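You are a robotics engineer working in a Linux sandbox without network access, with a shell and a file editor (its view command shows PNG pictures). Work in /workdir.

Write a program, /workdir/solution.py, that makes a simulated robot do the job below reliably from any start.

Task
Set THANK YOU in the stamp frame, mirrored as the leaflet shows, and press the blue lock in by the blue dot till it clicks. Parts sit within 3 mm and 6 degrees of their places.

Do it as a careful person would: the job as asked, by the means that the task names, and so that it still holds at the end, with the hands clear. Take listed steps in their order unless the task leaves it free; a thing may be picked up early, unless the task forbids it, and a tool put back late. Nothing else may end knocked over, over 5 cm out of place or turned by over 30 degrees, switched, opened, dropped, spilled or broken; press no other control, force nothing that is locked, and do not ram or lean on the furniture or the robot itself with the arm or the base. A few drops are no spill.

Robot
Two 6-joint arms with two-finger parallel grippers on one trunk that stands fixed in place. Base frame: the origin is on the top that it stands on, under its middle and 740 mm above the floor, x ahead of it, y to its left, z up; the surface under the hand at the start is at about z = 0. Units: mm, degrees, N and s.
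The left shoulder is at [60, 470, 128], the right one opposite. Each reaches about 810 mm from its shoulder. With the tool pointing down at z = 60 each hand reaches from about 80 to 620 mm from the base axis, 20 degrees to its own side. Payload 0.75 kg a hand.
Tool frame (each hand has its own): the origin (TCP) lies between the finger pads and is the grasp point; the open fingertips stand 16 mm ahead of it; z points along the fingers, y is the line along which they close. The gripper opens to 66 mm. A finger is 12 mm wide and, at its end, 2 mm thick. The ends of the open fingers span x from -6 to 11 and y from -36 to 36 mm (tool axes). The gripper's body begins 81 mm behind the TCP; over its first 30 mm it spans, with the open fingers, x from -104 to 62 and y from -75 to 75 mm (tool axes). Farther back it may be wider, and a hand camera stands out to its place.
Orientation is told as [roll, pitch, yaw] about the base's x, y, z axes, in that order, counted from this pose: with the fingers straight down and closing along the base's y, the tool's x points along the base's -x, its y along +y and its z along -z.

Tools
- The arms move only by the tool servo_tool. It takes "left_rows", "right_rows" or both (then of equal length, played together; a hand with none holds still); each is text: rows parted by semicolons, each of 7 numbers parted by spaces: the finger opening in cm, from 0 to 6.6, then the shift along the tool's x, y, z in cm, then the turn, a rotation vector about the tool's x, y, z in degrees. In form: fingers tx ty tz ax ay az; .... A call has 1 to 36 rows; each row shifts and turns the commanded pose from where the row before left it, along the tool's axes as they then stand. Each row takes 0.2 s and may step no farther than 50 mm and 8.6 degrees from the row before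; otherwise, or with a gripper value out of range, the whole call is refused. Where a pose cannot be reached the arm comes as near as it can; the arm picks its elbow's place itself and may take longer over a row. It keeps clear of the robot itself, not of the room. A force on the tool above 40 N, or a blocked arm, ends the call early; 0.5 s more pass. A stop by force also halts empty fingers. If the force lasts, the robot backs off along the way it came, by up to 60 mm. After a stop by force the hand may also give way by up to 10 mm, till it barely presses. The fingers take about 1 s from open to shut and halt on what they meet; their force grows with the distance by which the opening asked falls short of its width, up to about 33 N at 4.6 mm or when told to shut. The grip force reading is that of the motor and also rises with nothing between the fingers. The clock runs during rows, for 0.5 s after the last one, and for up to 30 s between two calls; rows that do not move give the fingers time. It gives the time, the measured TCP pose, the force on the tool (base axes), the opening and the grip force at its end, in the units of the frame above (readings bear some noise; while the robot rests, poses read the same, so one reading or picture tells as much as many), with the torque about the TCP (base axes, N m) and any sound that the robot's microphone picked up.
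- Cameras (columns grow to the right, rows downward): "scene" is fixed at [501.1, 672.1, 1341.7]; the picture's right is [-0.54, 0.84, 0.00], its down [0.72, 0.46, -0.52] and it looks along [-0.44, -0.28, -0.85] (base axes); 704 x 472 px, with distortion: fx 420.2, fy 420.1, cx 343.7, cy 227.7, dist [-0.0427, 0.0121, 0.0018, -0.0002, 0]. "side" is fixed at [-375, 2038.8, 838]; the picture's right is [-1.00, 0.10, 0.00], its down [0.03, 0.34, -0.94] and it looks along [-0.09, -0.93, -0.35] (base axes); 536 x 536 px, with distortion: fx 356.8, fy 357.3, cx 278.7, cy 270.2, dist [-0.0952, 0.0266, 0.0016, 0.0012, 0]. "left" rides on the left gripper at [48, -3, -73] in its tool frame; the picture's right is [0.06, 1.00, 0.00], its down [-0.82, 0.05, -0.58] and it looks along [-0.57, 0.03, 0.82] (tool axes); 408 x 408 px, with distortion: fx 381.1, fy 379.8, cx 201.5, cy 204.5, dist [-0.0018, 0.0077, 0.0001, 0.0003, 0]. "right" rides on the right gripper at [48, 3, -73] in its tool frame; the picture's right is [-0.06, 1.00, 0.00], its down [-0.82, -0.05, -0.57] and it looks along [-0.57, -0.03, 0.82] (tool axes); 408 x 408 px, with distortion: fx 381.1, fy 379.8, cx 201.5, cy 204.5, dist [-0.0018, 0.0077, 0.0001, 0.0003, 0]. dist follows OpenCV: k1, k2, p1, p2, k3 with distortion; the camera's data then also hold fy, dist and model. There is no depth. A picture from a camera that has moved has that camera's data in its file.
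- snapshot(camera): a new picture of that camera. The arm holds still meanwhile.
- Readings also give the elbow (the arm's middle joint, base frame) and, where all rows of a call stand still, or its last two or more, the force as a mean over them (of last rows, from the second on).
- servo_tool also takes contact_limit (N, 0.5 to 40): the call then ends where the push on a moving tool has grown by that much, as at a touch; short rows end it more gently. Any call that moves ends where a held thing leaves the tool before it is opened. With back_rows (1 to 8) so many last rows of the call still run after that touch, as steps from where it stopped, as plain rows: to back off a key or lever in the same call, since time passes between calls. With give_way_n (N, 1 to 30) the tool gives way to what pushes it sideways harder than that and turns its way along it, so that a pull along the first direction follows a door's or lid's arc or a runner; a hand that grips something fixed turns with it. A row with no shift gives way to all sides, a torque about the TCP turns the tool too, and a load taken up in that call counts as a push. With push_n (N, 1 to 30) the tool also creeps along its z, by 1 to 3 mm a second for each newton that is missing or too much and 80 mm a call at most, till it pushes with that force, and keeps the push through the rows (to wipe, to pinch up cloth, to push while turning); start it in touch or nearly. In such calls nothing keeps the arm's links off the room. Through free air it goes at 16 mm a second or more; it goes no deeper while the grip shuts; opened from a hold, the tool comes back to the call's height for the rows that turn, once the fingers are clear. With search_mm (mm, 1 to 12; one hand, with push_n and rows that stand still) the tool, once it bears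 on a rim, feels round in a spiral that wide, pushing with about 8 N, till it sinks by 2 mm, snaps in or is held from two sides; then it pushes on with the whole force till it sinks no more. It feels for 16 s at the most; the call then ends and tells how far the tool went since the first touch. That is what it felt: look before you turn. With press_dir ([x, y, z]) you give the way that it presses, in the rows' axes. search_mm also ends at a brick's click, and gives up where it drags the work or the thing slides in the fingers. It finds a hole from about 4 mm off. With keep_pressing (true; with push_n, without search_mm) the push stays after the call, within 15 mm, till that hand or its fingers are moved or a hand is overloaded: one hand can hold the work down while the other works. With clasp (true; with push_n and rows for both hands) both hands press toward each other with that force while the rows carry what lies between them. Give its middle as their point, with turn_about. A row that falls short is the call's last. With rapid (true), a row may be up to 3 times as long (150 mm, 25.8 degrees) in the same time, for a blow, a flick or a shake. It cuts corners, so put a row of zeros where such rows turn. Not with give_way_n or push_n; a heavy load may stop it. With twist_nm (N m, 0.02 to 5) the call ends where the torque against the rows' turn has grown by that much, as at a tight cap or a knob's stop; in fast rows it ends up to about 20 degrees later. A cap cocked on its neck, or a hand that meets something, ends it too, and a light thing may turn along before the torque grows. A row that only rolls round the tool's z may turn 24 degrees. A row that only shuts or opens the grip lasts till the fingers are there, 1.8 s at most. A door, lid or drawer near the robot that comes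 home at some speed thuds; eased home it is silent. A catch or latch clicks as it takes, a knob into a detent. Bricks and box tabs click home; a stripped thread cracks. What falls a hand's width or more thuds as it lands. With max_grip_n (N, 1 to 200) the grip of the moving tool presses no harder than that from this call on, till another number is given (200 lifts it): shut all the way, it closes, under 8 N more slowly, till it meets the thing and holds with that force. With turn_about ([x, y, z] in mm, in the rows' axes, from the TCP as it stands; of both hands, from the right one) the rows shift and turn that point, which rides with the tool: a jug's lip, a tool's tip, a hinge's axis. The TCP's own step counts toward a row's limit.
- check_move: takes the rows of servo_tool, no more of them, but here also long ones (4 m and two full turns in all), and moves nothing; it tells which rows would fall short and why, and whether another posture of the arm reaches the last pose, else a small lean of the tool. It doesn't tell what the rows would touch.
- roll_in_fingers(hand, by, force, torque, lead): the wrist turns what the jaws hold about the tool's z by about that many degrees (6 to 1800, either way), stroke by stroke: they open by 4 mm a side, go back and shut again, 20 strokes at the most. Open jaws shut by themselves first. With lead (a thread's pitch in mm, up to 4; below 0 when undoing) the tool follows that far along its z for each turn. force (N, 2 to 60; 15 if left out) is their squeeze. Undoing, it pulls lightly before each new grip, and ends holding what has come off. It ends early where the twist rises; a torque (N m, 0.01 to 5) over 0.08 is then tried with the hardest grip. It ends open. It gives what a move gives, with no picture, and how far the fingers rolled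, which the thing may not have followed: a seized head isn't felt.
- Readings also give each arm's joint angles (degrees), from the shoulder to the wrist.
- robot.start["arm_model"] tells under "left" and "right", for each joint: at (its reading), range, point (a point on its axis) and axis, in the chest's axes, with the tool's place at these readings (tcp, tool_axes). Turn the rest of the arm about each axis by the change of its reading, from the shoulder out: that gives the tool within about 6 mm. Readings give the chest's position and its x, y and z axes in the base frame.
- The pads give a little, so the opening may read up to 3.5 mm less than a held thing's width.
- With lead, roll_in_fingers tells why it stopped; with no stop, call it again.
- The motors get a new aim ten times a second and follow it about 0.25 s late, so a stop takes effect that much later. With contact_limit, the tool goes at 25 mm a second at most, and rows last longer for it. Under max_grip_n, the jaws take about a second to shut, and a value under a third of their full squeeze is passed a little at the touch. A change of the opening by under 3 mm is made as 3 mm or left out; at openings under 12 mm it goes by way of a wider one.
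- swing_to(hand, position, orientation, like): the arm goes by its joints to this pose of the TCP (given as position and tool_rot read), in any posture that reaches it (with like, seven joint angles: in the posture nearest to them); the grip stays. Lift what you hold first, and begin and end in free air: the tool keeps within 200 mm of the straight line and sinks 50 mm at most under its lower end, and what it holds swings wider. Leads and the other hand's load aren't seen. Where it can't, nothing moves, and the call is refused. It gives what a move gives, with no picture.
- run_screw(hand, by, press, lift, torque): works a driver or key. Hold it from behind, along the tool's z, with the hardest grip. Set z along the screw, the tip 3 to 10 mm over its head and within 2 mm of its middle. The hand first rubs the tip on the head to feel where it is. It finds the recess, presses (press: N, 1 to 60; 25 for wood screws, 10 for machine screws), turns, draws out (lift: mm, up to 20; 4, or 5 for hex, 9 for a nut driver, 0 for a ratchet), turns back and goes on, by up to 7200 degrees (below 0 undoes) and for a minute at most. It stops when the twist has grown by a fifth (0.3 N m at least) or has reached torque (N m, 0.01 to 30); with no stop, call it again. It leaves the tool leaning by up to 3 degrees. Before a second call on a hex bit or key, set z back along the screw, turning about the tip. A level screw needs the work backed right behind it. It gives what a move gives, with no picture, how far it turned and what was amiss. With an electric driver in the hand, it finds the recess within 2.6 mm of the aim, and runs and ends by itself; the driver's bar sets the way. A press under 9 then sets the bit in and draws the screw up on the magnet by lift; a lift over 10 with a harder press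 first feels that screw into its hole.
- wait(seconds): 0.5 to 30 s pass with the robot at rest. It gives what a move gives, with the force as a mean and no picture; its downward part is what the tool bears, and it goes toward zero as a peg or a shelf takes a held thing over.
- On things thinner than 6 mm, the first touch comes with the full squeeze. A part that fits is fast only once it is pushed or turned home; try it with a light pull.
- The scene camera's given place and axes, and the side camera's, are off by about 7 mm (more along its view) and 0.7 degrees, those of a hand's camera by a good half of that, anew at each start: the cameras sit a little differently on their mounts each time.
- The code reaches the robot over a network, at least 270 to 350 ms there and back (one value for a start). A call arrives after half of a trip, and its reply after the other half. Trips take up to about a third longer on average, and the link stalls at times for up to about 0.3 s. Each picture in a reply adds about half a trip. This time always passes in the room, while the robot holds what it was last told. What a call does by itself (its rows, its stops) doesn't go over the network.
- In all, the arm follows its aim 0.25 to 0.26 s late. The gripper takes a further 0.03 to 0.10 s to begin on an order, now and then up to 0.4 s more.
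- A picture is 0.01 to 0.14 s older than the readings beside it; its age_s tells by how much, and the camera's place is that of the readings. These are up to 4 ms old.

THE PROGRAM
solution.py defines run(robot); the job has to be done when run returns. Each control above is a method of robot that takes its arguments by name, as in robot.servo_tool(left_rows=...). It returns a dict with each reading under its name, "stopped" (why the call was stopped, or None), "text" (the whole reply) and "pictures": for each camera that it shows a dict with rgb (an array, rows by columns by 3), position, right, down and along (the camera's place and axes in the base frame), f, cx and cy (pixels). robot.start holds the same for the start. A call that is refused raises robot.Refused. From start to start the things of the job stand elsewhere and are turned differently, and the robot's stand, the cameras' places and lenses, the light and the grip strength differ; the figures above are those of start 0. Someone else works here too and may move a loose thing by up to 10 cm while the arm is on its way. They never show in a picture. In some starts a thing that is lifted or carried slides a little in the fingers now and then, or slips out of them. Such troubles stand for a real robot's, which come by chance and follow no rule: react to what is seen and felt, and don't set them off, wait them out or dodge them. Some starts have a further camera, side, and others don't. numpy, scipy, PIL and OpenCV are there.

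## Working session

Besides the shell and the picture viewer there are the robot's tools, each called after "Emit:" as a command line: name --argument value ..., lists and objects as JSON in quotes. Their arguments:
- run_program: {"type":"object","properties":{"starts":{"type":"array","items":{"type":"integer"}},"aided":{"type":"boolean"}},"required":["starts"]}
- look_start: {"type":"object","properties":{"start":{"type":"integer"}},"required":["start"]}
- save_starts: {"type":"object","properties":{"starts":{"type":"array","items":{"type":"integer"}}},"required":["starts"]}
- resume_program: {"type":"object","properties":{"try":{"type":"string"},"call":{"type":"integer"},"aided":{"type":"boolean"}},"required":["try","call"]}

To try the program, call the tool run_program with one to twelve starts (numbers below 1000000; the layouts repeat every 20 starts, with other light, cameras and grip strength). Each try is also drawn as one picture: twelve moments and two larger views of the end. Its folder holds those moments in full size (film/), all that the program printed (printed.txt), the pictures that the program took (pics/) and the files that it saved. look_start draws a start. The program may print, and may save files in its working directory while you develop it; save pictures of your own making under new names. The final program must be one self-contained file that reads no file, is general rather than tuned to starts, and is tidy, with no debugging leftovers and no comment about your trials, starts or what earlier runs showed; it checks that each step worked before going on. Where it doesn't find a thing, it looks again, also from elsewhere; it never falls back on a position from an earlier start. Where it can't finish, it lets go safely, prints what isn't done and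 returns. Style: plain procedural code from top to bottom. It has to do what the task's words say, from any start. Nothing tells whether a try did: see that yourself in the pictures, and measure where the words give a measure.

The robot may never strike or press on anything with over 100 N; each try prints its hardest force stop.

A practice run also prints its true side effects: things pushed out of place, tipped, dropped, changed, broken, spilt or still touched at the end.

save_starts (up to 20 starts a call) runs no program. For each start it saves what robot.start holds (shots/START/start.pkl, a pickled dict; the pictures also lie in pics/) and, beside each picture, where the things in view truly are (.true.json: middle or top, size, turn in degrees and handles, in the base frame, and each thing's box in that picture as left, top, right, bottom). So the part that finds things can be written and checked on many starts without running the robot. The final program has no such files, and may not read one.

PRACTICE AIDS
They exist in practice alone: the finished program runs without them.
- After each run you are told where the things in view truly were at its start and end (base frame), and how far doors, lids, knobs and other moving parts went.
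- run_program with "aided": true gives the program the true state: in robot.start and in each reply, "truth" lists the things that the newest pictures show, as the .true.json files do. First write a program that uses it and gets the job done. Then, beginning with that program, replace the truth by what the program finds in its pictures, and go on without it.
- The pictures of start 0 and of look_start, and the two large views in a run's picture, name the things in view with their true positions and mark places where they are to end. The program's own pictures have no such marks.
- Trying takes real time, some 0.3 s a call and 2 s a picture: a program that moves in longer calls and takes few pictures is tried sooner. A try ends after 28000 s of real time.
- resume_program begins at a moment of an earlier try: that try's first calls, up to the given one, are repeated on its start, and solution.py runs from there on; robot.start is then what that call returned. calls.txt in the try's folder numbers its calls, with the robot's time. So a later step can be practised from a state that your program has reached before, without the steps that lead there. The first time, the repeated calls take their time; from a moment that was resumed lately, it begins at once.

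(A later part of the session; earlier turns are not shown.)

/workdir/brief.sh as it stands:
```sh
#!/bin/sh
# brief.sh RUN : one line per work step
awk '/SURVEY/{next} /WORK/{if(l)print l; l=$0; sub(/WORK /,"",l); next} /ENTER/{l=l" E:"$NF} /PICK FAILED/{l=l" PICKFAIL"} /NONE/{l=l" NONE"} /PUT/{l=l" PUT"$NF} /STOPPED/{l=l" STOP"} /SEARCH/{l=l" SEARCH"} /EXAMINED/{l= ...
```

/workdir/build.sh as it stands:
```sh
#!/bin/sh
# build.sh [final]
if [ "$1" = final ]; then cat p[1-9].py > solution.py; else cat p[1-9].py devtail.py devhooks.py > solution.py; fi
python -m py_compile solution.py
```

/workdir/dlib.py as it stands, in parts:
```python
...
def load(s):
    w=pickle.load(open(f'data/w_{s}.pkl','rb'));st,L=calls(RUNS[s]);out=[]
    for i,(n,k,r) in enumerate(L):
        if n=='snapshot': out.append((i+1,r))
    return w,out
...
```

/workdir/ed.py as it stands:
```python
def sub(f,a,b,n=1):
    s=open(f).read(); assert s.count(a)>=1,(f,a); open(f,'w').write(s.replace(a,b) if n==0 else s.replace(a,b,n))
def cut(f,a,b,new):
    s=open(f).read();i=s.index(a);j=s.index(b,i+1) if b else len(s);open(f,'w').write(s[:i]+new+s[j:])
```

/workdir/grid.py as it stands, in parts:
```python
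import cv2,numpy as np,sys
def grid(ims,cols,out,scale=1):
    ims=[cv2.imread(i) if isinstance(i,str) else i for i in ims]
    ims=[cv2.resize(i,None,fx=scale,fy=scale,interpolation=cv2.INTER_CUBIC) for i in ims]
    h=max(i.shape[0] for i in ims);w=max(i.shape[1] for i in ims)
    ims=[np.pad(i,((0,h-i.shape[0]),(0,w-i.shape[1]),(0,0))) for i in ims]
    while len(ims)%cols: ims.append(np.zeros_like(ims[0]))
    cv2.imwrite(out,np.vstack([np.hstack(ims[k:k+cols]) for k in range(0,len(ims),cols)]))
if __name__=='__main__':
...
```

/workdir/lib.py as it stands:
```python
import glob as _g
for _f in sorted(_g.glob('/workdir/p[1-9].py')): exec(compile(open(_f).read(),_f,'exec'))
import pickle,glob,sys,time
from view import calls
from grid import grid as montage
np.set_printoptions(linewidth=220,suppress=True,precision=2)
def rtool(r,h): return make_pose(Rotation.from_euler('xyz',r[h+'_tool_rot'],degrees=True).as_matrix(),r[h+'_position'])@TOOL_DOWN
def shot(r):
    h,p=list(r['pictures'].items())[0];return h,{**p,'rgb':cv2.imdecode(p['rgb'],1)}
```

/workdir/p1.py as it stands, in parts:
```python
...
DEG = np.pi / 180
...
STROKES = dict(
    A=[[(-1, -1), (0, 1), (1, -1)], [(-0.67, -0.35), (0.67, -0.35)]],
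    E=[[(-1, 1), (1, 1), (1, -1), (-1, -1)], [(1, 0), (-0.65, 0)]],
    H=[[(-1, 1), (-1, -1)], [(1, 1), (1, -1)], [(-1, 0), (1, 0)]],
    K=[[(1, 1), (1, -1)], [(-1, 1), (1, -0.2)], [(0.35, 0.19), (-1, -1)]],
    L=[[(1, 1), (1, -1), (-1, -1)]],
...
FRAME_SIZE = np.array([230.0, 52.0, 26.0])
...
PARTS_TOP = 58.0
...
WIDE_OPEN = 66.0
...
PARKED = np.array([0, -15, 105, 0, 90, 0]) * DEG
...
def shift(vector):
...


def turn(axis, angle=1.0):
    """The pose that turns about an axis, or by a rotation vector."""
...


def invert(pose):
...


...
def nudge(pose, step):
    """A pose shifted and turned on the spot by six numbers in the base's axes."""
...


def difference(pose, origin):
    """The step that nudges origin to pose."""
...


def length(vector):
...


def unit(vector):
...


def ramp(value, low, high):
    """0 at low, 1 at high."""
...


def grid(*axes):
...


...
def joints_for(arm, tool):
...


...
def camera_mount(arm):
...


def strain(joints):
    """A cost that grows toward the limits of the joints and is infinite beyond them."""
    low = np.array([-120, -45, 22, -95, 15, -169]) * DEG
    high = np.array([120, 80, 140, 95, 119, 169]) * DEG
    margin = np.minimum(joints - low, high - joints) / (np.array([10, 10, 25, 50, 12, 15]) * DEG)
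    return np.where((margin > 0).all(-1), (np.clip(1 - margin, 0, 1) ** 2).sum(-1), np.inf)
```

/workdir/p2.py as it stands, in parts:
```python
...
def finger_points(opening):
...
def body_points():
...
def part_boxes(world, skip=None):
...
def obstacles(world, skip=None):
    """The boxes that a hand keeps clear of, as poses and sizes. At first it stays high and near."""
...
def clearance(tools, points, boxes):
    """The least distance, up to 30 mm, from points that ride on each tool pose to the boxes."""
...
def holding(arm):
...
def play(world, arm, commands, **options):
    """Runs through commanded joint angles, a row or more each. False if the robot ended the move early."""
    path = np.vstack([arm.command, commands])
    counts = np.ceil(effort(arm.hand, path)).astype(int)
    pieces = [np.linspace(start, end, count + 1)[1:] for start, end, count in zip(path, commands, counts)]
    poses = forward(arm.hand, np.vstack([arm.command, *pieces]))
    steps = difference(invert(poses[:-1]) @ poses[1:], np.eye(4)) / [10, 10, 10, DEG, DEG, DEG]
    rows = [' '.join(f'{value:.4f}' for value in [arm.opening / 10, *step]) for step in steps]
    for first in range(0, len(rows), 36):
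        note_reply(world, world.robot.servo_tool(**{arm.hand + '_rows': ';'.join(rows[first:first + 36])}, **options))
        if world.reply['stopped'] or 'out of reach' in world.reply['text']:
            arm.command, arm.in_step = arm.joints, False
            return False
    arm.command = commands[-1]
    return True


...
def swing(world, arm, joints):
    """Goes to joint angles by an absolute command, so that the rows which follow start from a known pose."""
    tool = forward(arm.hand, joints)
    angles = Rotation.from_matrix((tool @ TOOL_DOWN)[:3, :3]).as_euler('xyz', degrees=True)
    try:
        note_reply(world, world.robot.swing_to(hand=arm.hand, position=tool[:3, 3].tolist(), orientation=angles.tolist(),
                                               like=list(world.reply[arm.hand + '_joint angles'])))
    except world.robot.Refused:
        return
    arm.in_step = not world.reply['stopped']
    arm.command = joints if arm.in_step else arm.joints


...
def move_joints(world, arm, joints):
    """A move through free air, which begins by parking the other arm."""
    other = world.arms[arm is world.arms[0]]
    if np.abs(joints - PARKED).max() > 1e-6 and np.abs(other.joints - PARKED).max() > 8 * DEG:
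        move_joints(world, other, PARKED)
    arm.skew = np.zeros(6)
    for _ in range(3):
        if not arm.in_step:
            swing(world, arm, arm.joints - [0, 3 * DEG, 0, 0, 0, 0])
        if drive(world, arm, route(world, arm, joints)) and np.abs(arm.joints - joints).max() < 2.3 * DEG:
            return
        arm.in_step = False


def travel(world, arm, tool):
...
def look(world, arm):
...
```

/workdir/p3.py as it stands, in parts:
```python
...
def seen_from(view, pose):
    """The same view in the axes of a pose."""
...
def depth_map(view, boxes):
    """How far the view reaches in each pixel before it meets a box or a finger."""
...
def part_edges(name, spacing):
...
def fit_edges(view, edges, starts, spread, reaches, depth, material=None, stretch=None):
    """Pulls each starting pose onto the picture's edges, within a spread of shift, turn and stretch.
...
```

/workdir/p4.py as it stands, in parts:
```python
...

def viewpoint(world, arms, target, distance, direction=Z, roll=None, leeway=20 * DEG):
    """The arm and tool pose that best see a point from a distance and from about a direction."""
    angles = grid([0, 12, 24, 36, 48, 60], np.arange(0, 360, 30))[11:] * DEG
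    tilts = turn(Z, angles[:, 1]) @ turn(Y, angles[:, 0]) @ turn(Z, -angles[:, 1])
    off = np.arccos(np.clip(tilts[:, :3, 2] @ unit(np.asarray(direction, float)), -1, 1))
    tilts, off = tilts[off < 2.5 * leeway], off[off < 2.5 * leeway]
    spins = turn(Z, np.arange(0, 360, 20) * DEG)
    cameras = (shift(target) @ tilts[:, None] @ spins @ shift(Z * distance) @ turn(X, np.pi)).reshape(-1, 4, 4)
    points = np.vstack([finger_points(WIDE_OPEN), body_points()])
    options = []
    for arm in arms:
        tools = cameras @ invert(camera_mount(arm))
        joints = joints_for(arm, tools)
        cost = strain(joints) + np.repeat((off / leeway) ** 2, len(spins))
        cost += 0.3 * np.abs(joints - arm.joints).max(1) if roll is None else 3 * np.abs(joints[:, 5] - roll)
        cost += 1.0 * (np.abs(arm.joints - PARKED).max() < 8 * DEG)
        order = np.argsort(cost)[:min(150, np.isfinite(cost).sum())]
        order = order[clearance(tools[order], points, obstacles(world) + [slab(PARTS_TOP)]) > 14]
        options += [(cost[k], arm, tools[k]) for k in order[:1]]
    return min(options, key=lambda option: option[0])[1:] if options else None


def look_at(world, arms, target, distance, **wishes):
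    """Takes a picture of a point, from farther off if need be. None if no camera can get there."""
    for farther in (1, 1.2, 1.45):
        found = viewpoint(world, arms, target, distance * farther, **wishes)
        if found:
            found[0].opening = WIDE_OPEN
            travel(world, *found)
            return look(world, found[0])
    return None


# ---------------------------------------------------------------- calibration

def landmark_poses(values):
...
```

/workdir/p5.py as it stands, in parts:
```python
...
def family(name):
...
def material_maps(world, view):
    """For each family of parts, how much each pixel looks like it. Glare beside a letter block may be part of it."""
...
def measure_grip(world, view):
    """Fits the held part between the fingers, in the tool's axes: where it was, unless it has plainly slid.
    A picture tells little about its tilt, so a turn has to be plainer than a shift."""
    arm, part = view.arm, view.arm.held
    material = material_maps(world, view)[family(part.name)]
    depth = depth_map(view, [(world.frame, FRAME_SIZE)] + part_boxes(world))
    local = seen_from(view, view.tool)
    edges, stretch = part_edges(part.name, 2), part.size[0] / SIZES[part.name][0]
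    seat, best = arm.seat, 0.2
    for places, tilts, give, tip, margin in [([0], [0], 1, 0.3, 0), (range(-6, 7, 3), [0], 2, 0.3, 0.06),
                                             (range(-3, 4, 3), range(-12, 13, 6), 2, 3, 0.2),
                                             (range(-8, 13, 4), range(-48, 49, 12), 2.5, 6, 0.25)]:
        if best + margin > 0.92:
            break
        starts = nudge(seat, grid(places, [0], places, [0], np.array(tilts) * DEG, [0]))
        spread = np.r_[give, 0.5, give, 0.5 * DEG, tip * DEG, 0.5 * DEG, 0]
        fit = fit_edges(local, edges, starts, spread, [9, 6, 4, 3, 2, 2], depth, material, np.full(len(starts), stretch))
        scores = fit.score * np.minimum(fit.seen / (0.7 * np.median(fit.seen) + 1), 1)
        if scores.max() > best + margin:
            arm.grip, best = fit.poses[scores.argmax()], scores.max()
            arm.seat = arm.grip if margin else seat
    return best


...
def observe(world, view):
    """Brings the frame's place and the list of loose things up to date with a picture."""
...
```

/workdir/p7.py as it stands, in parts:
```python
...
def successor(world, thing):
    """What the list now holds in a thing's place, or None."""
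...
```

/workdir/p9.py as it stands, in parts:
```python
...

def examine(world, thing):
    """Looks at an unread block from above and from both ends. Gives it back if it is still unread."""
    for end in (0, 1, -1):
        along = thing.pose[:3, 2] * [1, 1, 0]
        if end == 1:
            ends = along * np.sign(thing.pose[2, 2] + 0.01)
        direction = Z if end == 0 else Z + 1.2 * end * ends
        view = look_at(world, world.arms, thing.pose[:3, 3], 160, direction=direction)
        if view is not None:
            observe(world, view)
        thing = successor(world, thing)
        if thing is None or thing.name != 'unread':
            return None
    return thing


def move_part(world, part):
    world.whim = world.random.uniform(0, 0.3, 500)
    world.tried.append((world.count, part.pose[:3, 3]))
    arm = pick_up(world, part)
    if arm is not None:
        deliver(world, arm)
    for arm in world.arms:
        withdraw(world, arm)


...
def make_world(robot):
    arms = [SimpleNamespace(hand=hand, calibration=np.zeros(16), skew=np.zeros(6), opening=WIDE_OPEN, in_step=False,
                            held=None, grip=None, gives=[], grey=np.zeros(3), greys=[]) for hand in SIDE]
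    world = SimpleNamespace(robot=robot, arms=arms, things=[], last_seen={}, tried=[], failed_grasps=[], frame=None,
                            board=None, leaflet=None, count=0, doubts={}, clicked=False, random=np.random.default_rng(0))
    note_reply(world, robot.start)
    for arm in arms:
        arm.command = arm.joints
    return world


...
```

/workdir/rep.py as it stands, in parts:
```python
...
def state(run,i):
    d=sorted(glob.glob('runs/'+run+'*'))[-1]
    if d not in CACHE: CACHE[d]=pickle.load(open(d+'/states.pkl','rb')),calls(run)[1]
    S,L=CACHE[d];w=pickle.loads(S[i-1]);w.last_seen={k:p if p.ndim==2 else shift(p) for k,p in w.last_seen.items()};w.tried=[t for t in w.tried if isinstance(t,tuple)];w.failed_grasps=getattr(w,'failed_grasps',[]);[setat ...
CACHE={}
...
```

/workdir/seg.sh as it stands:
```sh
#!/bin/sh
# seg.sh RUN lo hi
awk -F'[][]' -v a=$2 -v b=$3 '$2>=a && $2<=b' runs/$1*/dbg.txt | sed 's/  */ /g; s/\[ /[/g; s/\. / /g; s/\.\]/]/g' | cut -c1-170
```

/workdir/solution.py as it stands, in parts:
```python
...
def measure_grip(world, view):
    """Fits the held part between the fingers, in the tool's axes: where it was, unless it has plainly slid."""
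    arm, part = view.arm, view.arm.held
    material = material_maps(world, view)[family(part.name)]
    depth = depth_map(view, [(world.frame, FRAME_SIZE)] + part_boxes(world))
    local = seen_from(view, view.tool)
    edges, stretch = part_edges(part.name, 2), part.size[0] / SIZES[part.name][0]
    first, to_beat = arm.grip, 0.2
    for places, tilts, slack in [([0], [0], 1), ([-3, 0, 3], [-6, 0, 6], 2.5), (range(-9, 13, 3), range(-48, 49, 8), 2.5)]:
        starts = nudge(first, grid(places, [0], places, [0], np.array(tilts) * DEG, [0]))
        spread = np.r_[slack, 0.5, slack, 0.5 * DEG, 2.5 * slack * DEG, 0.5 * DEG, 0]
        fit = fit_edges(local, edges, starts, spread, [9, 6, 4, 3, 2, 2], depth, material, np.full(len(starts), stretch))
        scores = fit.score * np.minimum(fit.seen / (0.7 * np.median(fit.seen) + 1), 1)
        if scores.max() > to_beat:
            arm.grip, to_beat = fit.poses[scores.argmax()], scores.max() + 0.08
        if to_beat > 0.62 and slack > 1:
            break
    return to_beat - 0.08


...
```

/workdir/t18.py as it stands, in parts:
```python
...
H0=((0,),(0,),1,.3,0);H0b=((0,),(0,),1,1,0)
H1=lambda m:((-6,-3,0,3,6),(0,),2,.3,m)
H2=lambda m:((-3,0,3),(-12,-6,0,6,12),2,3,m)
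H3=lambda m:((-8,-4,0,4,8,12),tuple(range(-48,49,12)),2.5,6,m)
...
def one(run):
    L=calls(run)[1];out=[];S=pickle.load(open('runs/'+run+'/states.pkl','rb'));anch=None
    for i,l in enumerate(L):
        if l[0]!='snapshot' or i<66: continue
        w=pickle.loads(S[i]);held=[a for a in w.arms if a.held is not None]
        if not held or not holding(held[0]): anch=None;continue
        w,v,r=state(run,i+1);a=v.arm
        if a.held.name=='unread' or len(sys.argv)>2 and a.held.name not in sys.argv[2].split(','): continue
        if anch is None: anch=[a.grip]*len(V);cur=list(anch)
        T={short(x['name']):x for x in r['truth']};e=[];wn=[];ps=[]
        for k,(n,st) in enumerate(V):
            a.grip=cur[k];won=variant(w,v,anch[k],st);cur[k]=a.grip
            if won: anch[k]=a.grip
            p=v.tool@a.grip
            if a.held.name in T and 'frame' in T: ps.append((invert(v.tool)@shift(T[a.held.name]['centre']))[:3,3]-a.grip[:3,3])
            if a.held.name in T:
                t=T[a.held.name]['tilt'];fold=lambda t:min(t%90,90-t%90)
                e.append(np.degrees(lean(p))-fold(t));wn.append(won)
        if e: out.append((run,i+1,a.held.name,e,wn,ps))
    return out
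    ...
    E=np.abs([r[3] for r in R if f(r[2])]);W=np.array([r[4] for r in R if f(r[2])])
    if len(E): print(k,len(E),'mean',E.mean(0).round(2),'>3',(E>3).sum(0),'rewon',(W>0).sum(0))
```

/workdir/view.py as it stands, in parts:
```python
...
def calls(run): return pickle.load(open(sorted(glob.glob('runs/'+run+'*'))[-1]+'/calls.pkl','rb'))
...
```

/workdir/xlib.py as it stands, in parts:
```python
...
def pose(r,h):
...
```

View /workdir/v/a.png

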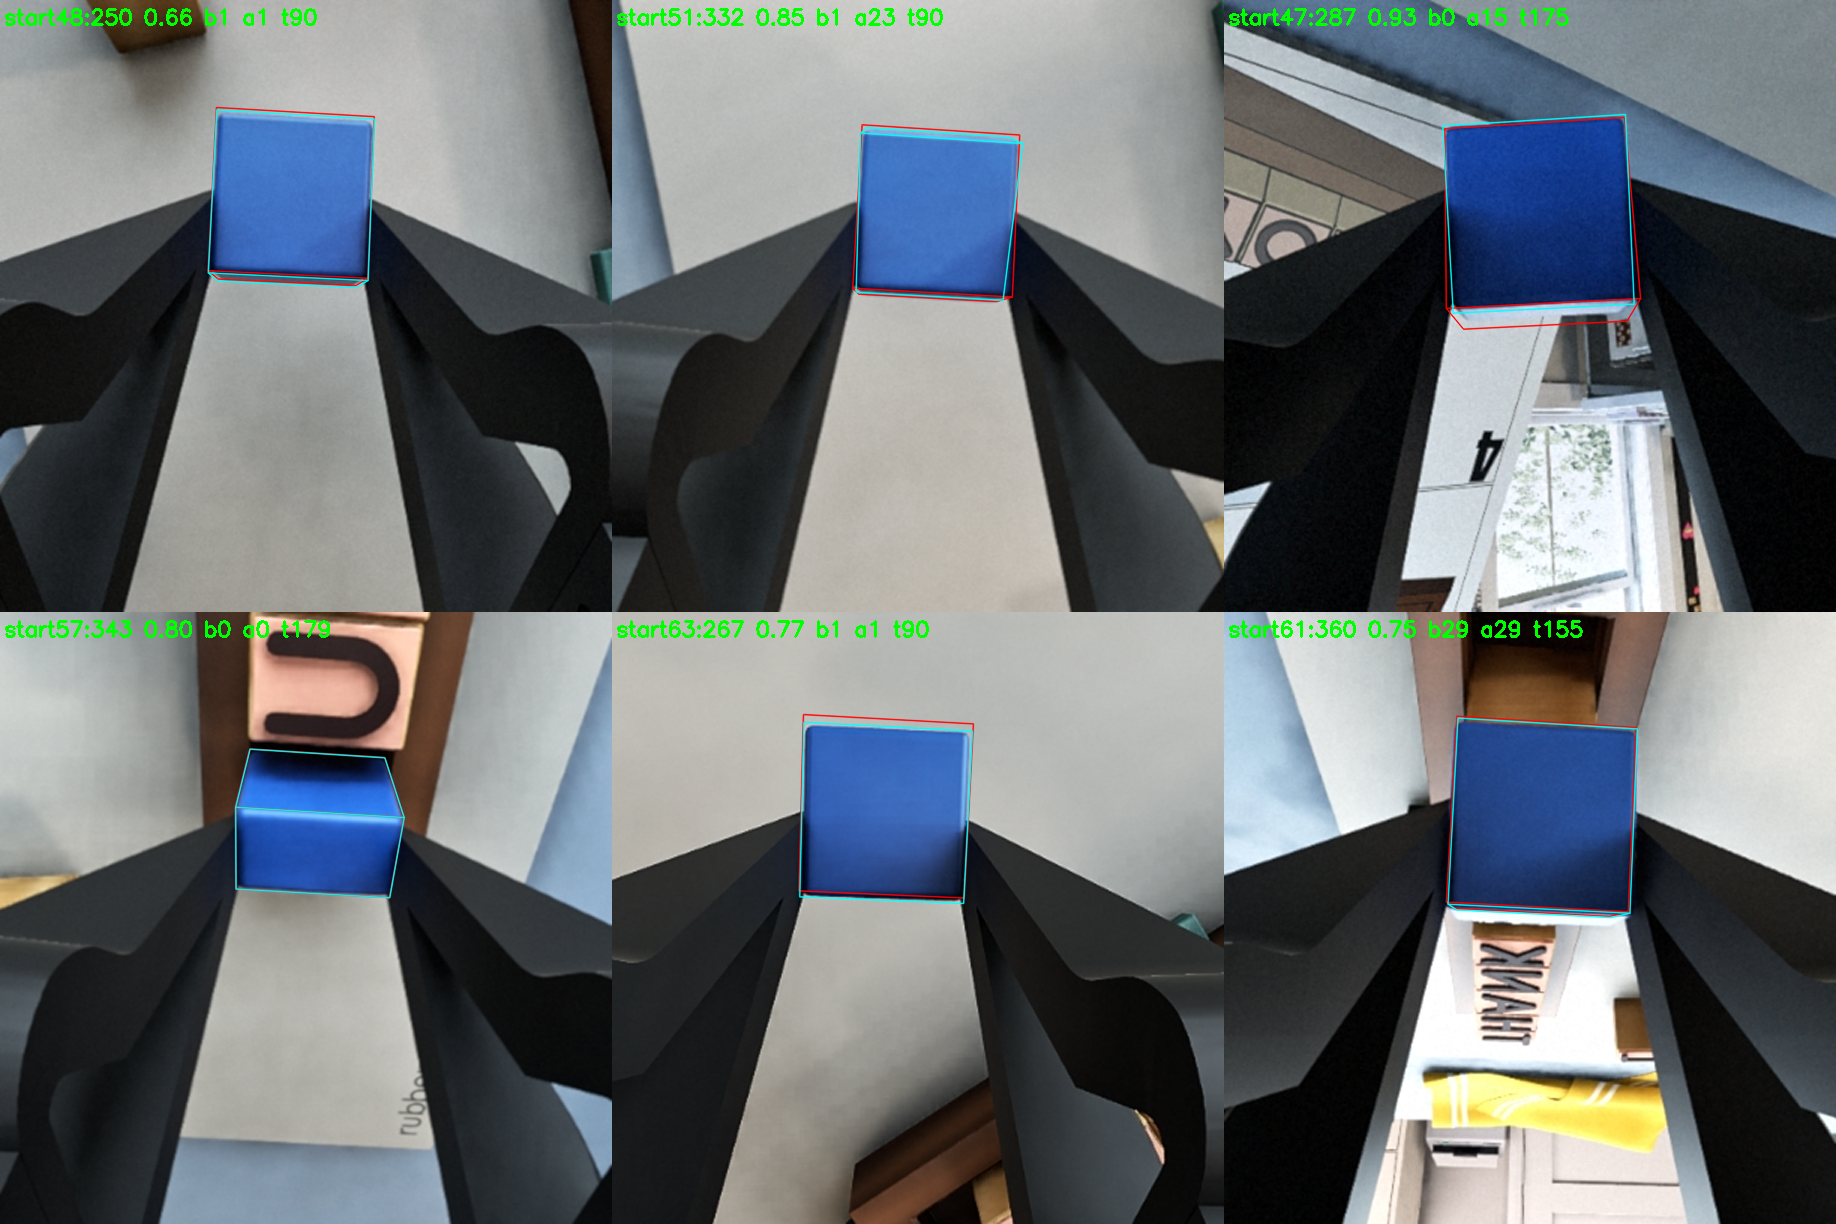

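```bash
cd /workdir && cat > t20.py <<'E'
from rep import *
import lib
def one(run):
    L=calls(run)[1];out=[];S=pickle.load(open('runs/'+run+'/states.pkl','rb'));first=True
    for i,l in enumerate(L):
        if l[0]!='snapshot' or i<66: continue
        w=pickle.loads(S[i]);held=[a for a in w.arms if a.held is not None]
        if not held or not holding(held[0]): first=True;continue
        if not first or held[0].held.name=='unread': continue
        first=False
        w,v,r=state(run,i+1);a=v.arm;part=a.held
        material = material_maps(w, v)[family(part.name)];depth = depth_map(v, [(w.frame, FRAME_SIZE)] + part_boxes(w));local = seen_from(v, v.tool)
        sc=[]
        for b in (0,.25,.5,.75,1):
            lib.BEVEL=b;part_edges.cache_clear()
            starts=nudge(a.grip,grid([-2,0,2],[0],[-2,0,2],[0],[0],[0]))
            fit=fit_edges(local,part_edges(part.name,2),starts,np.r_[1.5,.5,1.5,.5*DEG,.3*DEG,.5*DEG,0],[9,6,4,3,2,2],depth,material)
            k=fit.score.argmax();sc.append([fit.score[k],*difference(fit.poses[k],a.grip)[[0,2]]])
        out.append((part.name,sc))
    return out
from multiprocessing import Pool
runs=[d[5:] for d in sorted(glob.glob('runs/'+sys.argv[1]+'*'))]
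R=sum(Pool(2).map(one,runs),[])
for k,f in [('letters',lambda n:n in STROKES),('spacer',lambda n:n=='spacer'),('lock',lambda n:n=='lock')]:
    E=np.array([r[1] for r in R if f(r[0])]);print(k,len(E));print(E.mean(0).T.round(2));print(E.std(0).T.round(2))
E
time python t20.py '01[67]'
```

```text
letters 155
[[ 0.81  0.83  0.82  0.79  0.74]
 [-0.77 -0.09  0.6   1.33  1.99]
 [ 0.59 -0.64 -1.9  -3.29 -4.52]]
[[0.06 0.07 0.07 0.07 0.07]
 [0.62 0.57 0.54 0.55 0.6 ]
 [1.24 1.08 0.97 0.96 0.96]]
spacer 15
[[ 0.56  0.57  0.57  0.55  0.48]
 [-0.97  0.14  1.15  1.93  2.17]
 [ 1.81 -0.6  -2.77 -4.42 -4.9 ]]
[[0.13 0.13 0.13 0.13 0.14]
 [0.61 0.6  0.49 0.44 0.63]
 [0.98 1.02 0.91 0.91 1.3 ]]
lock 71
[[ 0.8   0.8   0.8   0.8   0.77]
 [-1.01 -0.23  0.66  1.48  2.15]
 [ 1.68  0.08 -1.79 -3.47 -4.88]]
[[0.11 0.1  0.09 0.09 0.11]
 [0.69 0.63 0.65 0.66 0.69]
 [1.54 1.23 1.26 1.34 1.42]]
real	0m18.763s
user	0m31.428s
sys	0m1.078s
```

```bash
cd /workdir && python - <<'E'
from ed import *
cut('t18.py',"V=[('a'","def one(","""H0c=((0,),(0,),.6,.1,0);H0d=((0,),(0,),1,.1,0);H1c=((-6,-3,0,3,6),(0,),2,.1,.06)
V=[('anch',[H0,H1(.06),H2(.2),H3(.25)]),('free1',[H0d,H1c,H2(.2),H3(.25)]),('free.6',[H0c,H1c,H2(.2),H3(.25)]),('free1m',[H0d,H1c,H2(.15),H3(.25)]),('none',[])]
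""")
sub('t18.py',"if won: anch[k]=a.grip","if won or n!='anch': anch[k]=a.grip")
sub('t18.py',"    if len(E): print(k,len(E)","    P=np.array([r[5] for r in R if f(r[2]) and len(r[5])])\n    if len(P): print('  pos sd x',P[:,:,0].std(0),'z',P[:,:,2].std(0))\n    if len(E): print(k,len(E)")
E
time python t18.py '01[67]'
```

```text
['anch', 'free1', 'free.6', 'free1m', 'none']
  pos sd x [2.46 2.46 2.46 2.46 2.49] z [1.46 1.48 1.48 1.46 1.55]
letters 454 mean [0.56 0.53 0.53 0.65 0.53] >3 [ 1  1  1 12  1] rewon [11 10 17 16  0]
  pos sd x [2.56 2.58 2.48 2.49 2.54] z [1.29 2.1  1.98 1.67 1.99]
spacer 50 mean [1.   1.13 1.13 1.13 1.14] >3 [3 4 4 4 4] rewon [3 4 6 3 0]
  pos sd x [2.23 2.2  2.2  2.19 2.49] z [1.71 1.64 1.66 1.62 4.21]
lock 267 mean [1.   0.87 0.92 0.91 2.58] >3 [14 12 12 13 34] rewon [39 36 51 37  0]
real	1m59.846s
user	3m28.341s
sys	0m7.154s
```

```bash
cd /workdir && python - <<'E'
from ed import *
# grip
sub('p5.py',"    seat, best = arm.seat, 0.2\n","    first, best = arm.grip, 0.2\n")
sub('p5.py',"[([0], [0], 1, 0.3, 0), (range(-6, 7, 3), [0], 2, 0.3, 0.06),","[([0], [0], 1, 0.1, 0), (range(-6, 7, 3), [0], 2, 0.1, 0.06),")
sub('p5.py',"nudge(seat, grid(places","nudge(first, grid(places")
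sub('p5.py',"            arm.seat = arm.grip if margin else seat\n","")
sub('rep.py',"[setattr(a,'seat',getattr(a,'seat',a.grip)) for a in w.arms];","[setattr(a,'rows',getattr(a,'rows',0)) for a in w.arms];")
# command drift
sub('p2.py',"            arm.command, arm.in_step = arm.joints, False\n            return False\n    arm.command = commands[-1]\n","            arm.command, arm.rows = arm.joints, np.inf\n            return False\n    arm.command, arm.rows = commands[-1], arm.rows + len(rows)\n")
sub('p2.py','''"""Goes to joint angles by an absolute command, so that the rows which follow start from a known pose."""''','''"""Goes to joint angles by an absolute command. Rows are relative, so their errors add up until the next swing."""''')
sub('p2.py',"    arm.in_step = not world.reply['stopped']\n    arm.command = joints if arm.in_step else arm.joints\n","    arm.command, arm.rows = (arm.joints, np.inf) if world.reply['stopped'] else (joints, 0)\n")
sub('p2.py',"        if not arm.in_step:\n","        if arm.rows > 120:\n")
sub('p2.py',"        arm.in_step = False\n","        arm.rows = np.inf\n")
sub('p9.py',"in_step=False","rows=np.inf")
# strain
cut('p1.py',"    low = np.array([-120","\n\n\n","""    low = np.array([-120, -45, 26, -95, 15, -169]) * DEG
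    high = np.array([120, 80, 140, 95, 119, 169]) * DEG
    margin = np.minimum(joints - low, high - joints) / (np.array([10, 10, 22, 50, 12, 15]) * DEG)
    stretched = ramp(joints[..., 2], 46 * DEG, 28 * DEG) ** 2
    return np.where((margin > 0).all(-1), (np.clip(1 - margin, 0, 1) ** 2).sum(-1) + 2.5 * stretched, np.inf)""")
sub('p1.py','''"""A cost that grows toward the limits of the joints and is infinite beyond them."""''','''"""A cost that grows toward the limits of the joints and is infinite beyond them.
    With the arm stretched, the joints' friction reads as a force that can stop a move."""''')
# viewpoints
cut('p4.py',"def viewpoint(","# ---------------------------------------------------------------- calibration",'''def viewpoint(world, arms, target, distance, direction=Z, roll=None, leeway=20 * DEG):
    """The arm and tool pose that best see a point from about a direction, and from a distance or somewhat farther."""
    angles = grid([0, 12, 24, 36, 48, 60], np.arange(0, 360, 30))[11:] * DEG
    tilts = turn(Z, angles[:, 1]) @ turn(Y, angles[:, 0]) @ turn(Z, -angles[:, 1])
    off = np.arccos(np.clip(tilts[:, :3, 2] @ unit(np.asarray(direction, float)), -1, 1))
    tilts, off = tilts[off < 2.5 * leeway], off[off < 2.5 * leeway]
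    spins, farther = grid(np.arange(0, 360, 20) * DEG, [1, 1.2, 1.45]).T
    stands = turn(Z, spins) @ shift(Z * distance * farther[:, None]) @ turn(X, np.pi)
    cameras = (shift(target) @ tilts[:, None] @ stands).reshape(-1, 4, 4)
    sight_cost = ((off[:, None] / leeway) ** 2 + 5 * (farther - 1)).ravel()
    points = np.vstack([finger_points(WIDE_OPEN), body_points()])
    options = []
    for arm in arms:
        tools = cameras @ invert(camera_mount(arm))
        joints = joints_for(arm, tools)
        cost = strain(joints) + sight_cost + 1.0 * (np.abs(arm.joints - PARKED).max() < 8 * DEG)
        cost += 0.3 * np.abs(joints - arm.joints).max(1) if roll is None else 3 * np.abs(joints[:, 5] - roll)
        cost[(tools[:, 2, :3] @ points.T).min(1) + tools[:, 2, 3] < PARTS_TOP + 14] = np.inf
        order = np.argsort(cost)[:min(300, np.isfinite(cost).sum())]
        order = order[clearance(tools[order], points, obstacles(world)) > 14]
        options += [(cost[k], arm, tools[k]) for k in order[:1]]
    return min(options, key=lambda option: option[0])[1:] if options else None


def look_at(world, arms, target, distance, **wishes):
    """Takes a picture of a point. None if no camera can get there."""
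    found = viewpoint(world, arms, target, distance, **wishes)
    if found is None:
        return None
    found[0].opening = WIDE_OPEN
    travel(world, *found)
    return look(world, found[0])


''')
E
./build.sh; ./brief.sh 017_start54 | tail -22; ./brief.sh 017_start58 | grep -n EXAM
```

```text
[184] K 2 None t=400 STOP EXAM PUT1.0 c4
[209] K 3 None t=454 SEARCH
[277] K 4 None t=609 EXAM PUT1.0 c4
[300] K 5 None t=669 EXAM PUT1.0 c4
[321] K 6 None t=708 SEARCH
[390] K 7 None t=865 STOP EXAM PUT1.0 c4
[413] K 8 None t=913 EXAM PUT1.0 c4
[436] K 9 None t=964 SEARCH
[500] K 10 None t=1109 EXAM PUT1.0 c4
[521] K 11 None t=1150 EXAM PUT1.0 c4
[545] K 12 None t=1208 EXAM PUT1.0 c4
[568] K 13 None t=1261 SEARCH
[634] K 14 None t=1418 EXAM PUT1.0 c4
[656] K 15 None t=1470 EXAM PUT1.0 c4
[676] K 16 None t=1510 STOP STOP STOP EXAM PUT1.0 c4
[706] K 17 None t=1574 SEARCH
[770] K 18 K[384.1 86.9 21.5] ln0 s0.55 t=1725 PUT0.0 c4
[789] K 19 K[402.9 269.2 27. ] ln0 s0.67 t=1769 PICKFAIL
[797] K 20 K[402.2 268.4 27.2] ln0 s0.74 t=1787 PICKFAIL
[804] K 21 K[402.3 268.3 27. ] ln0 s0.61 t=1804 PICKFAIL
[811] K 22 K[402.5 268.4 27.4] ln0 s0.62 t=1816 PICKFAIL
[821] K 23 None t=1837 SEARCH
4:[120] N 0 None t=259 EXAM PUT1.0 c3
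5:[141] N 1 None t=299 EXAM PUT1.0 c3
6:[160] N 2 None t=332 EXAM PUT1.0 c3
8:[246] N 4 None t=517 EXAM PUT1.0 c3
9:[268] N 5 None t=562 EXAM PUT1.0 c3
10:[287] N 6 None t=596 EXAM PUT1.0 c3Traceback (most recent call last):
  File "<stdin>", line 16, in <module>
  File "/workdir/ed.py", line 4, in cut
    s=open(f).read();i=s.index(a);j=s.index(b,i+1) if b else len(s);open(f,'w').write(s[:i]+new+s[j:])
                                    ~~~~~~~^^^^^^^
ValueError: substring not found
```

```bash
cd /workdir && tail -c 300 p1.py | cat -A | tail -4; head -c 120 p2.py | cat -A; python - <<'E'
from ed import *
cut('p1.py',"    low = np.array([-120",None,"""    low = np.array([-120, -45, 26, -95, 15, -169]) * DEG
    high = np.array([120, 80, 140, 95, 119, 169]) * DEG
    margin = np.minimum(joints - low, high - joints) / (np.array([10, 10, 22, 50, 12, 15]) * DEG)
    stretched = ramp(joints[..., 2], 46 * DEG, 28 * DEG) ** 2
    return np.where((margin > 0).all(-1), (np.clip(1 - margin, 0, 1) ** 2).sum(-1) + 2.5 * stretched, np.inf)
""")
sub('p1.py','''"""A cost that grows toward the limits of the joints and is infinite beyond them."""''','''"""A cost that grows toward the limits of the joints and is infinite beyond them.
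    With the arm stretched, the joints' friction reads as a force that can stop a move."""''')
# viewpoints
cut('p4.py',"def viewpoint(","# ---------------------------------------------------------------- calibration",'''def viewpoint(world, arms, target, distance, direction=Z, roll=None, leeway=20 * DEG):
    """The arm and tool pose that best see a point from about a direction, and from a distance or somewhat farther."""
    angles = grid([0, 12, 24, 36, 48, 60], np.arange(0, 360, 30))[11:] * DEG
    tilts = turn(Z, angles[:, 1]) @ turn(Y, angles[:, 0]) @ turn(Z, -angles[:, 1])
    off = np.arccos(np.clip(tilts[:, :3, 2] @ unit(np.asarray(direction, float)), -1, 1))
    tilts, off = tilts[off < 2.5 * leeway], off[off < 2.5 * leeway]
    spins, farther = grid(np.arange(0, 360, 20) * DEG, [1, 1.2, 1.45]).T
    stands = turn(Z, spins) @ shift(Z * distance * farther[:, None]) @ turn(X, np.pi)
    cameras = (shift(target) @ tilts[:, None] @ stands).reshape(-1, 4, 4)
    sight_cost = ((off[:, None] / leeway) ** 2 + 5 * (farther - 1)).ravel()
    points = np.vstack([finger_points(WIDE_OPEN), body_points()])
    options = []
    for arm in arms:
        tools = cameras @ invert(camera_mount(arm))
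        joints = joints_for(arm, tools)
        cost = strain(joints) + sight_cost + 1.0 * (np.abs(arm.joints - PARKED).max() < 8 * DEG)
        cost += 0.3 * np.abs(joints - arm.joints).max(1) if roll is None else 3 * np.abs(joints[:, 5] - roll)
        cost[(tools[:, 2, :3] @ points.T).min(1) + tools[:, 2, 3] < PARTS_TOP + 14] = np.inf
        order = np.argsort(cost)[:min(300, np.isfinite(cost).sum())]
        order = order[clearance(tools[order], points, obstacles(world)) > 14]
        options += [(cost[k], arm, tools[k]) for k in order[:1]]
    return min(options, key=lambda option: option[0])[1:] if options else None


def look_at(world, arms, target, distance, **wishes):
    """Takes a picture of a point. None if no camera can get there."""
    found = viewpoint(world, arms, target, distance, **wishes)
    if found is None:
        return None
    found[0].opening = WIDE_OPEN
    travel(world, *found)
    return look(world, found[0])


''')
E
./build.sh; cat > t21.py <<'E'
from rep import *
import time
w,v,r=state('017_start54',184 if 0 else [i+1 for i,l in enumerate(calls('017_start54')[1]) if l[0]=='snapshot' and i>150][0])
print('leaflet',w.leaflet[:3,3])
for spot in [(380,90),(400,230),(400,-150),(300,220),(260,-200),(470,0),(350,30)]:
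    line=[]
    for az in range(0,360,45):
        d=Z+1.2*np.array([np.cos(az*DEG),np.sin(az*DEG),0]);t=time.time()
        f=viewpoint(w,w.arms,np.r_[spot,25],170,direction=d,leeway=12*DEG)
        if f is None: line.append('   none    ');continue
        c=(f[1]@camera_mount(f[0]))[:3,3]-np.r_[spot,25];h=unit(d*[1,1,0])
        line.append('%s %.2f %3.0f'%(f[0].hand[0],unit(c)@h,length(c)))
    print(spot,' | '.join(line),'%.2fs'%(time.time()-t))
E
python t21.py
```

```text
 low = np.array([-120, -45, 22, -95, 15, -169]) * DEG$
    high = np.array([120, 80, 140, 95, 119, 169]) * DEG$
    margin = np.minimum(joints - low, high - joints) / (np.array([10, 10, 25, 50, 12, 15]) * DEG)$
    return np.where((margin > 0).all(-1), (np.clip(1 - margin, 0, 1) ** 2).sum(-1), np.inf)$
$
$
# ---------------------------------------------------------------- clearance$
$
def box_surface(low, high, spacing):$
   leaflet [533.9   30.28  -0.  ]
(380, 90) l 0.59 204 | l 0.72 204 | l 0.74 204 | l 0.72 204 | r 0.74 204 | r 0.72 204 | r 0.74 204 | r 0.72 204 0.01s
(400, 230) l 0.74 204 | l 0.72 204 | l 0.74 204 | l 0.72 204 | l 0.74 204 | l 0.72 204 | l 0.74 204 | l 0.72 204 0.00s
(400, -150) r 0.74 204 | r 0.57 204 | r 0.74 204 | r 0.72 204 | r 0.74 204 | r 0.72 204 | r 0.74 204 | r 0.72 204 0.00s
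(300, 220) l 0.74 204 | l 0.72 204 | l 0.74 204 | l 0.72 204 | l 0.74 204 | l 0.72 204 | l 0.74 204 | l 0.72 204 0.01s
(260, -200) r 0.74 204 | r 0.72 204 | r 0.74 204 | r 0.72 204 | r 0.74 204 | r 0.57 170 | r 0.74 204 | r 0.72 204 0.00s
(470, 0) r 0.51 204 | l 0.57 204 | l 0.74 204 | l 0.72 204 | r 0.74 204 | r 0.72 204 | r 0.74 204 | r 0.72 204 0.00s
(350, 30) l 0.59 204 | l 0.72 204 | l 0.74 204 | r 0.72 204 | r 0.74 204 | r 0.72 204 | r 0.74 204 | r 0.72 204 0.01s
```

```bash
cd /workdir && python - <<'E'
from ed import *
cut('p9.py',"def examine(","def move_part(",'''def examine(world, thing):
    """Looks at an unread block from above, and then at each of its sides. Gives it back if it is still unread."""
    axes = [axis * np.sign(axis[2] + 0.01) for axis in thing.pose[:3, [2, 1, 0]].T if abs(axis[2]) < 0.9]
    for direction in [Z] + [Z + 1.2 * side * unit(axis * [1, 1, 0]) for axis in axes[:2] for side in (1, -1)]:
        view = look_at(world, world.arms, thing.pose[:3, 3], 170, direction=direction, leeway=12 * DEG)
        if view is not None:
            observe(world, view)
        thing = successor(world, thing)
        if thing is None or thing.name != 'unread':
            return None
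    return thing


''')
E
./build.sh; ./brief.sh 017_start55 | sed -n 1,40p
```

```text
[64] T 0 T[392.3 239.8 28.2] ln0 s0.80 t=154 E:True c1
[81] H 0 H[437.1 112.6 28.3] ln0 s0.81 t=186 E:True c2
[101] A 0 A[473.3 162.6 29.5] ln0 s0.77 t=228 E:True c3
[124] N 0 N[306.8 256. 28.4] ln0 s0.78 t=267 E:True c4
[143] K 0 K[223.9 -99.8 28.7] ln0 s0.77 t=303 E:True c5
[161] spacer 0 spacer[519.5 -12.8 19.2] ln25 s0.87 t=342 STOP STOP STOP PUT0.0 c5
[192] spacer 1 spacer[393.7 10.2 29.2] ln1 s0.84 t=408 STOP E:True c5
[221] spacer 2 spacer[286.4 35.8 39.1] ln0 s0.67 t=462
[223] Y 0 Y[375.3 -230.5 28.9] ln0 s0.79 t=467 E:True c7
[240] O 0 None t=503 EXAM PICKFAIL
[250] O 1 None t=525 EXAM PICKFAIL
[264] O 2 None t=558 SEARCH
[333] O 3 None t=722 EXAM PICKFAIL
[352] O 4 None t=768 EXAM PUT1.0 c7
[378] O 5 None t=819 EXAM
[382] O 6 O[372.7 -10.3 27.2] ln1 s0.75 t=832 PUT0.0 c7
[399] O 7 O[451.1 242.1 28.3] ln0 s0.57 t=873 E:True c8
[418] U 0 U[474.5 68.1 28.5] ln0 s0.66 t=908 E:True c9
[438] lock 0 lock[450.6 -23.2 20.3] ln0 s0.69 t=948 PUT1.0 c9
[454] lock 1 lock[452.7 246.7 21.7] ln0 s0.75 t=987 PUT0.0 c9
[471] lock 2 lock[430.6 67.9 27.3] ln0 s0.70 t=1026 E:True c9
[492] lock 3 lock[282.3 117.5 38.5] ln0 s0.89 t=1062 PRESS N']
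```

```bash
cd /workdir && ./seg.sh 017_start55 240 378 | grep -v "travel\|swing\|SEARCH" | head -60; python tr.py 017_start55 O,W,spacer 160,170,175,180,242,250,256,262,336,345,352,358,366,378; python rep.py 017_start55 160-176 240-264
```

```text
[240] RELEASED count 7 
[240] WORK O 0 None t=503
[241] servo_tool ['stops so far: 4, the hardest at 40 N']
[243] servo_tool ['stops so far: 4, the hardest at 40 N']
[245] servo_tool ['stops so far: 4, the hardest at 40 N']
[246] EXAMINED unread[517 -88.9 21.2] ln17 s0.78 -> unread[517.8 -89.8 22.4] ln5 s0.87
[246] grasp unread[517.8 -89.8 22.4] ln5 s0.87 right ax1 tilt 20 c0.2 dinf s19.2 off [0 -2]
[247] servo_tool ['stops so far: 4, the hardest at 40 N']
[247] glide [501 -83 81] miss [-1.8 -0.4 -12.4 -1.5 0.1 0.3] F [13 10 -6]
[248] servo_tool ['stops so far: 4, the hardest at 40 N']
[249] PICK FAILED
[250] servo_tool ['stops so far: 4, the hardest at 40 N']
[250] glide [492 -91 72] miss [-2 3.1 -12.1 -1 0.7 0.4] F [3 2 -7]
[250] WORK O 1 None t=525
[251] servo_tool ['stops so far: 4, the hardest at 40 N']
[253] servo_tool ['stops so far: 4, the hardest at 40 N']
[255] servo_tool ['stops so far: 4, the hardest at 40 N']
[256] EXAMINED unread[527 -90.5 5.6] ln0 s0.71 -> unread[518 -89 14.1] ln0 s0.68
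[256] grasp unread[518 -89 14.1] ln0 s0.68 right ax1 tilt 8 c-0.2 dinf s19.3 off [0 0]
[257] servo_tool ['stops so far: 4, the hardest at 40 N']
[258] grasp unread[518.4 -89.4 15 ] ln1 s0.65 right ax1 tilt 7 c-0.9 dinf s19.2 off [2.5 0 ]
[259] servo_tool ['stops so far: 4, the hardest at 40 N']
[259] glide [513 -89 37] miss [-2.9 -3.1 -14.9 -1.4 0.7 0.6] F [3 3 6]
[261] servo_tool ['stops so far: 4, the hardest at 40 N']
[261] glide [516 -90 16] miss [-3.1 -2.9 -10.8 -1.1 0.9 -0.2] F [16 14 16]
[262] servo_tool ['stops so far: 4, the hardest at 40 N']
[262] glide [506 -92 71] miss [-3.9 1.5 -15.5 -0.8 1 0.1] F [-2 -2 -9]
[263] PICK FAILED
[264] servo_tool ['stops so far: 4, the hardest at 40 N']
[264] glide [500 -89 71] miss [-3.9 1.6 -8.3 -0.4 0.5 0.5] F [-5 -6 -9]
[264] WORK O 2 None t=558
[265] servo_tool ['stops so far: 4, the hardest at 40 N']
[266] frame True [-1.4 1.1 -1.2 -0.1]
[267] servo_tool ['stops so far: 4, the hardest at 40 N']
[269] servo_tool ['stops so far: 4, the hardest at 40 N']
[271] servo_tool ['stops so far: 4, the hardest at 40 N']
[273] servo_tool ['stops so far: 4, the hardest at 40 N']
[275] servo_tool ['stops so far: 4, the hardest at 40 N']
[277] servo_tool ['stops so far: 4, the hardest at 40 N']
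[278] servo_tool ['stops so far: 4, the hardest at 40 N']
[280] servo_tool ['stops so far: 4, the hardest at 40 N']
[282] servo_tool ['stops so far: 4, the hardest at 40 N']
[284] servo_tool ['stops so far: 4, the hardest at 40 N']
[285] servo_tool ['stops so far: 4, the hardest at 40 N']
[287] servo_tool ['stops so far: 4, the hardest at 40 N']
[289] servo_tool ['stops so far: 4, the hardest at 40 N']
[290] servo_tool ['stops so far: 4, the hardest at 40 N']
[292] servo_tool ['stops so far: 4, the hardest at 40 N']
[294] servo_tool ['stops so far: 4, the hardest at 40 N']
[296] servo_tool ['stops so far: 4, the hardest at 40 N']
[297] servo_tool ['stops so far: 4, the hardest at 40 N']
[299] servo_tool ['stops so far: 4, the hardest at 40 N']
[301] servo_tool ['stops so far: 4, the hardest at 40 N']
[303] servo_tool ['stops so far: 4, the hardest at 40 N']
[304] servo_tool ['stops so far: 4, the hardest at 40 N']
[306] servo_tool ['stops so far: 4, the hardest at 40 N']
[307] servo_tool ['stops so far: 4, the hardest at 40 N']
[309] servo_tool ['stops so far: 4, the hardest at 40 N']
[311] servo_tool ['stops so far: 4, the hardest at 40 N']
[312] servo_tool ['stops so far: 4, the hardest at 40 N']Traceback (most recent call last):
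  File "/workdir/tr.py", line 8, in <module>
    else: ids.append(int(a))
                     ~~~^^^
ValueError: invalid literal for int() with base 10: '160,170,175,180,242,250,256,262,336,345,352,358,366,378'
```

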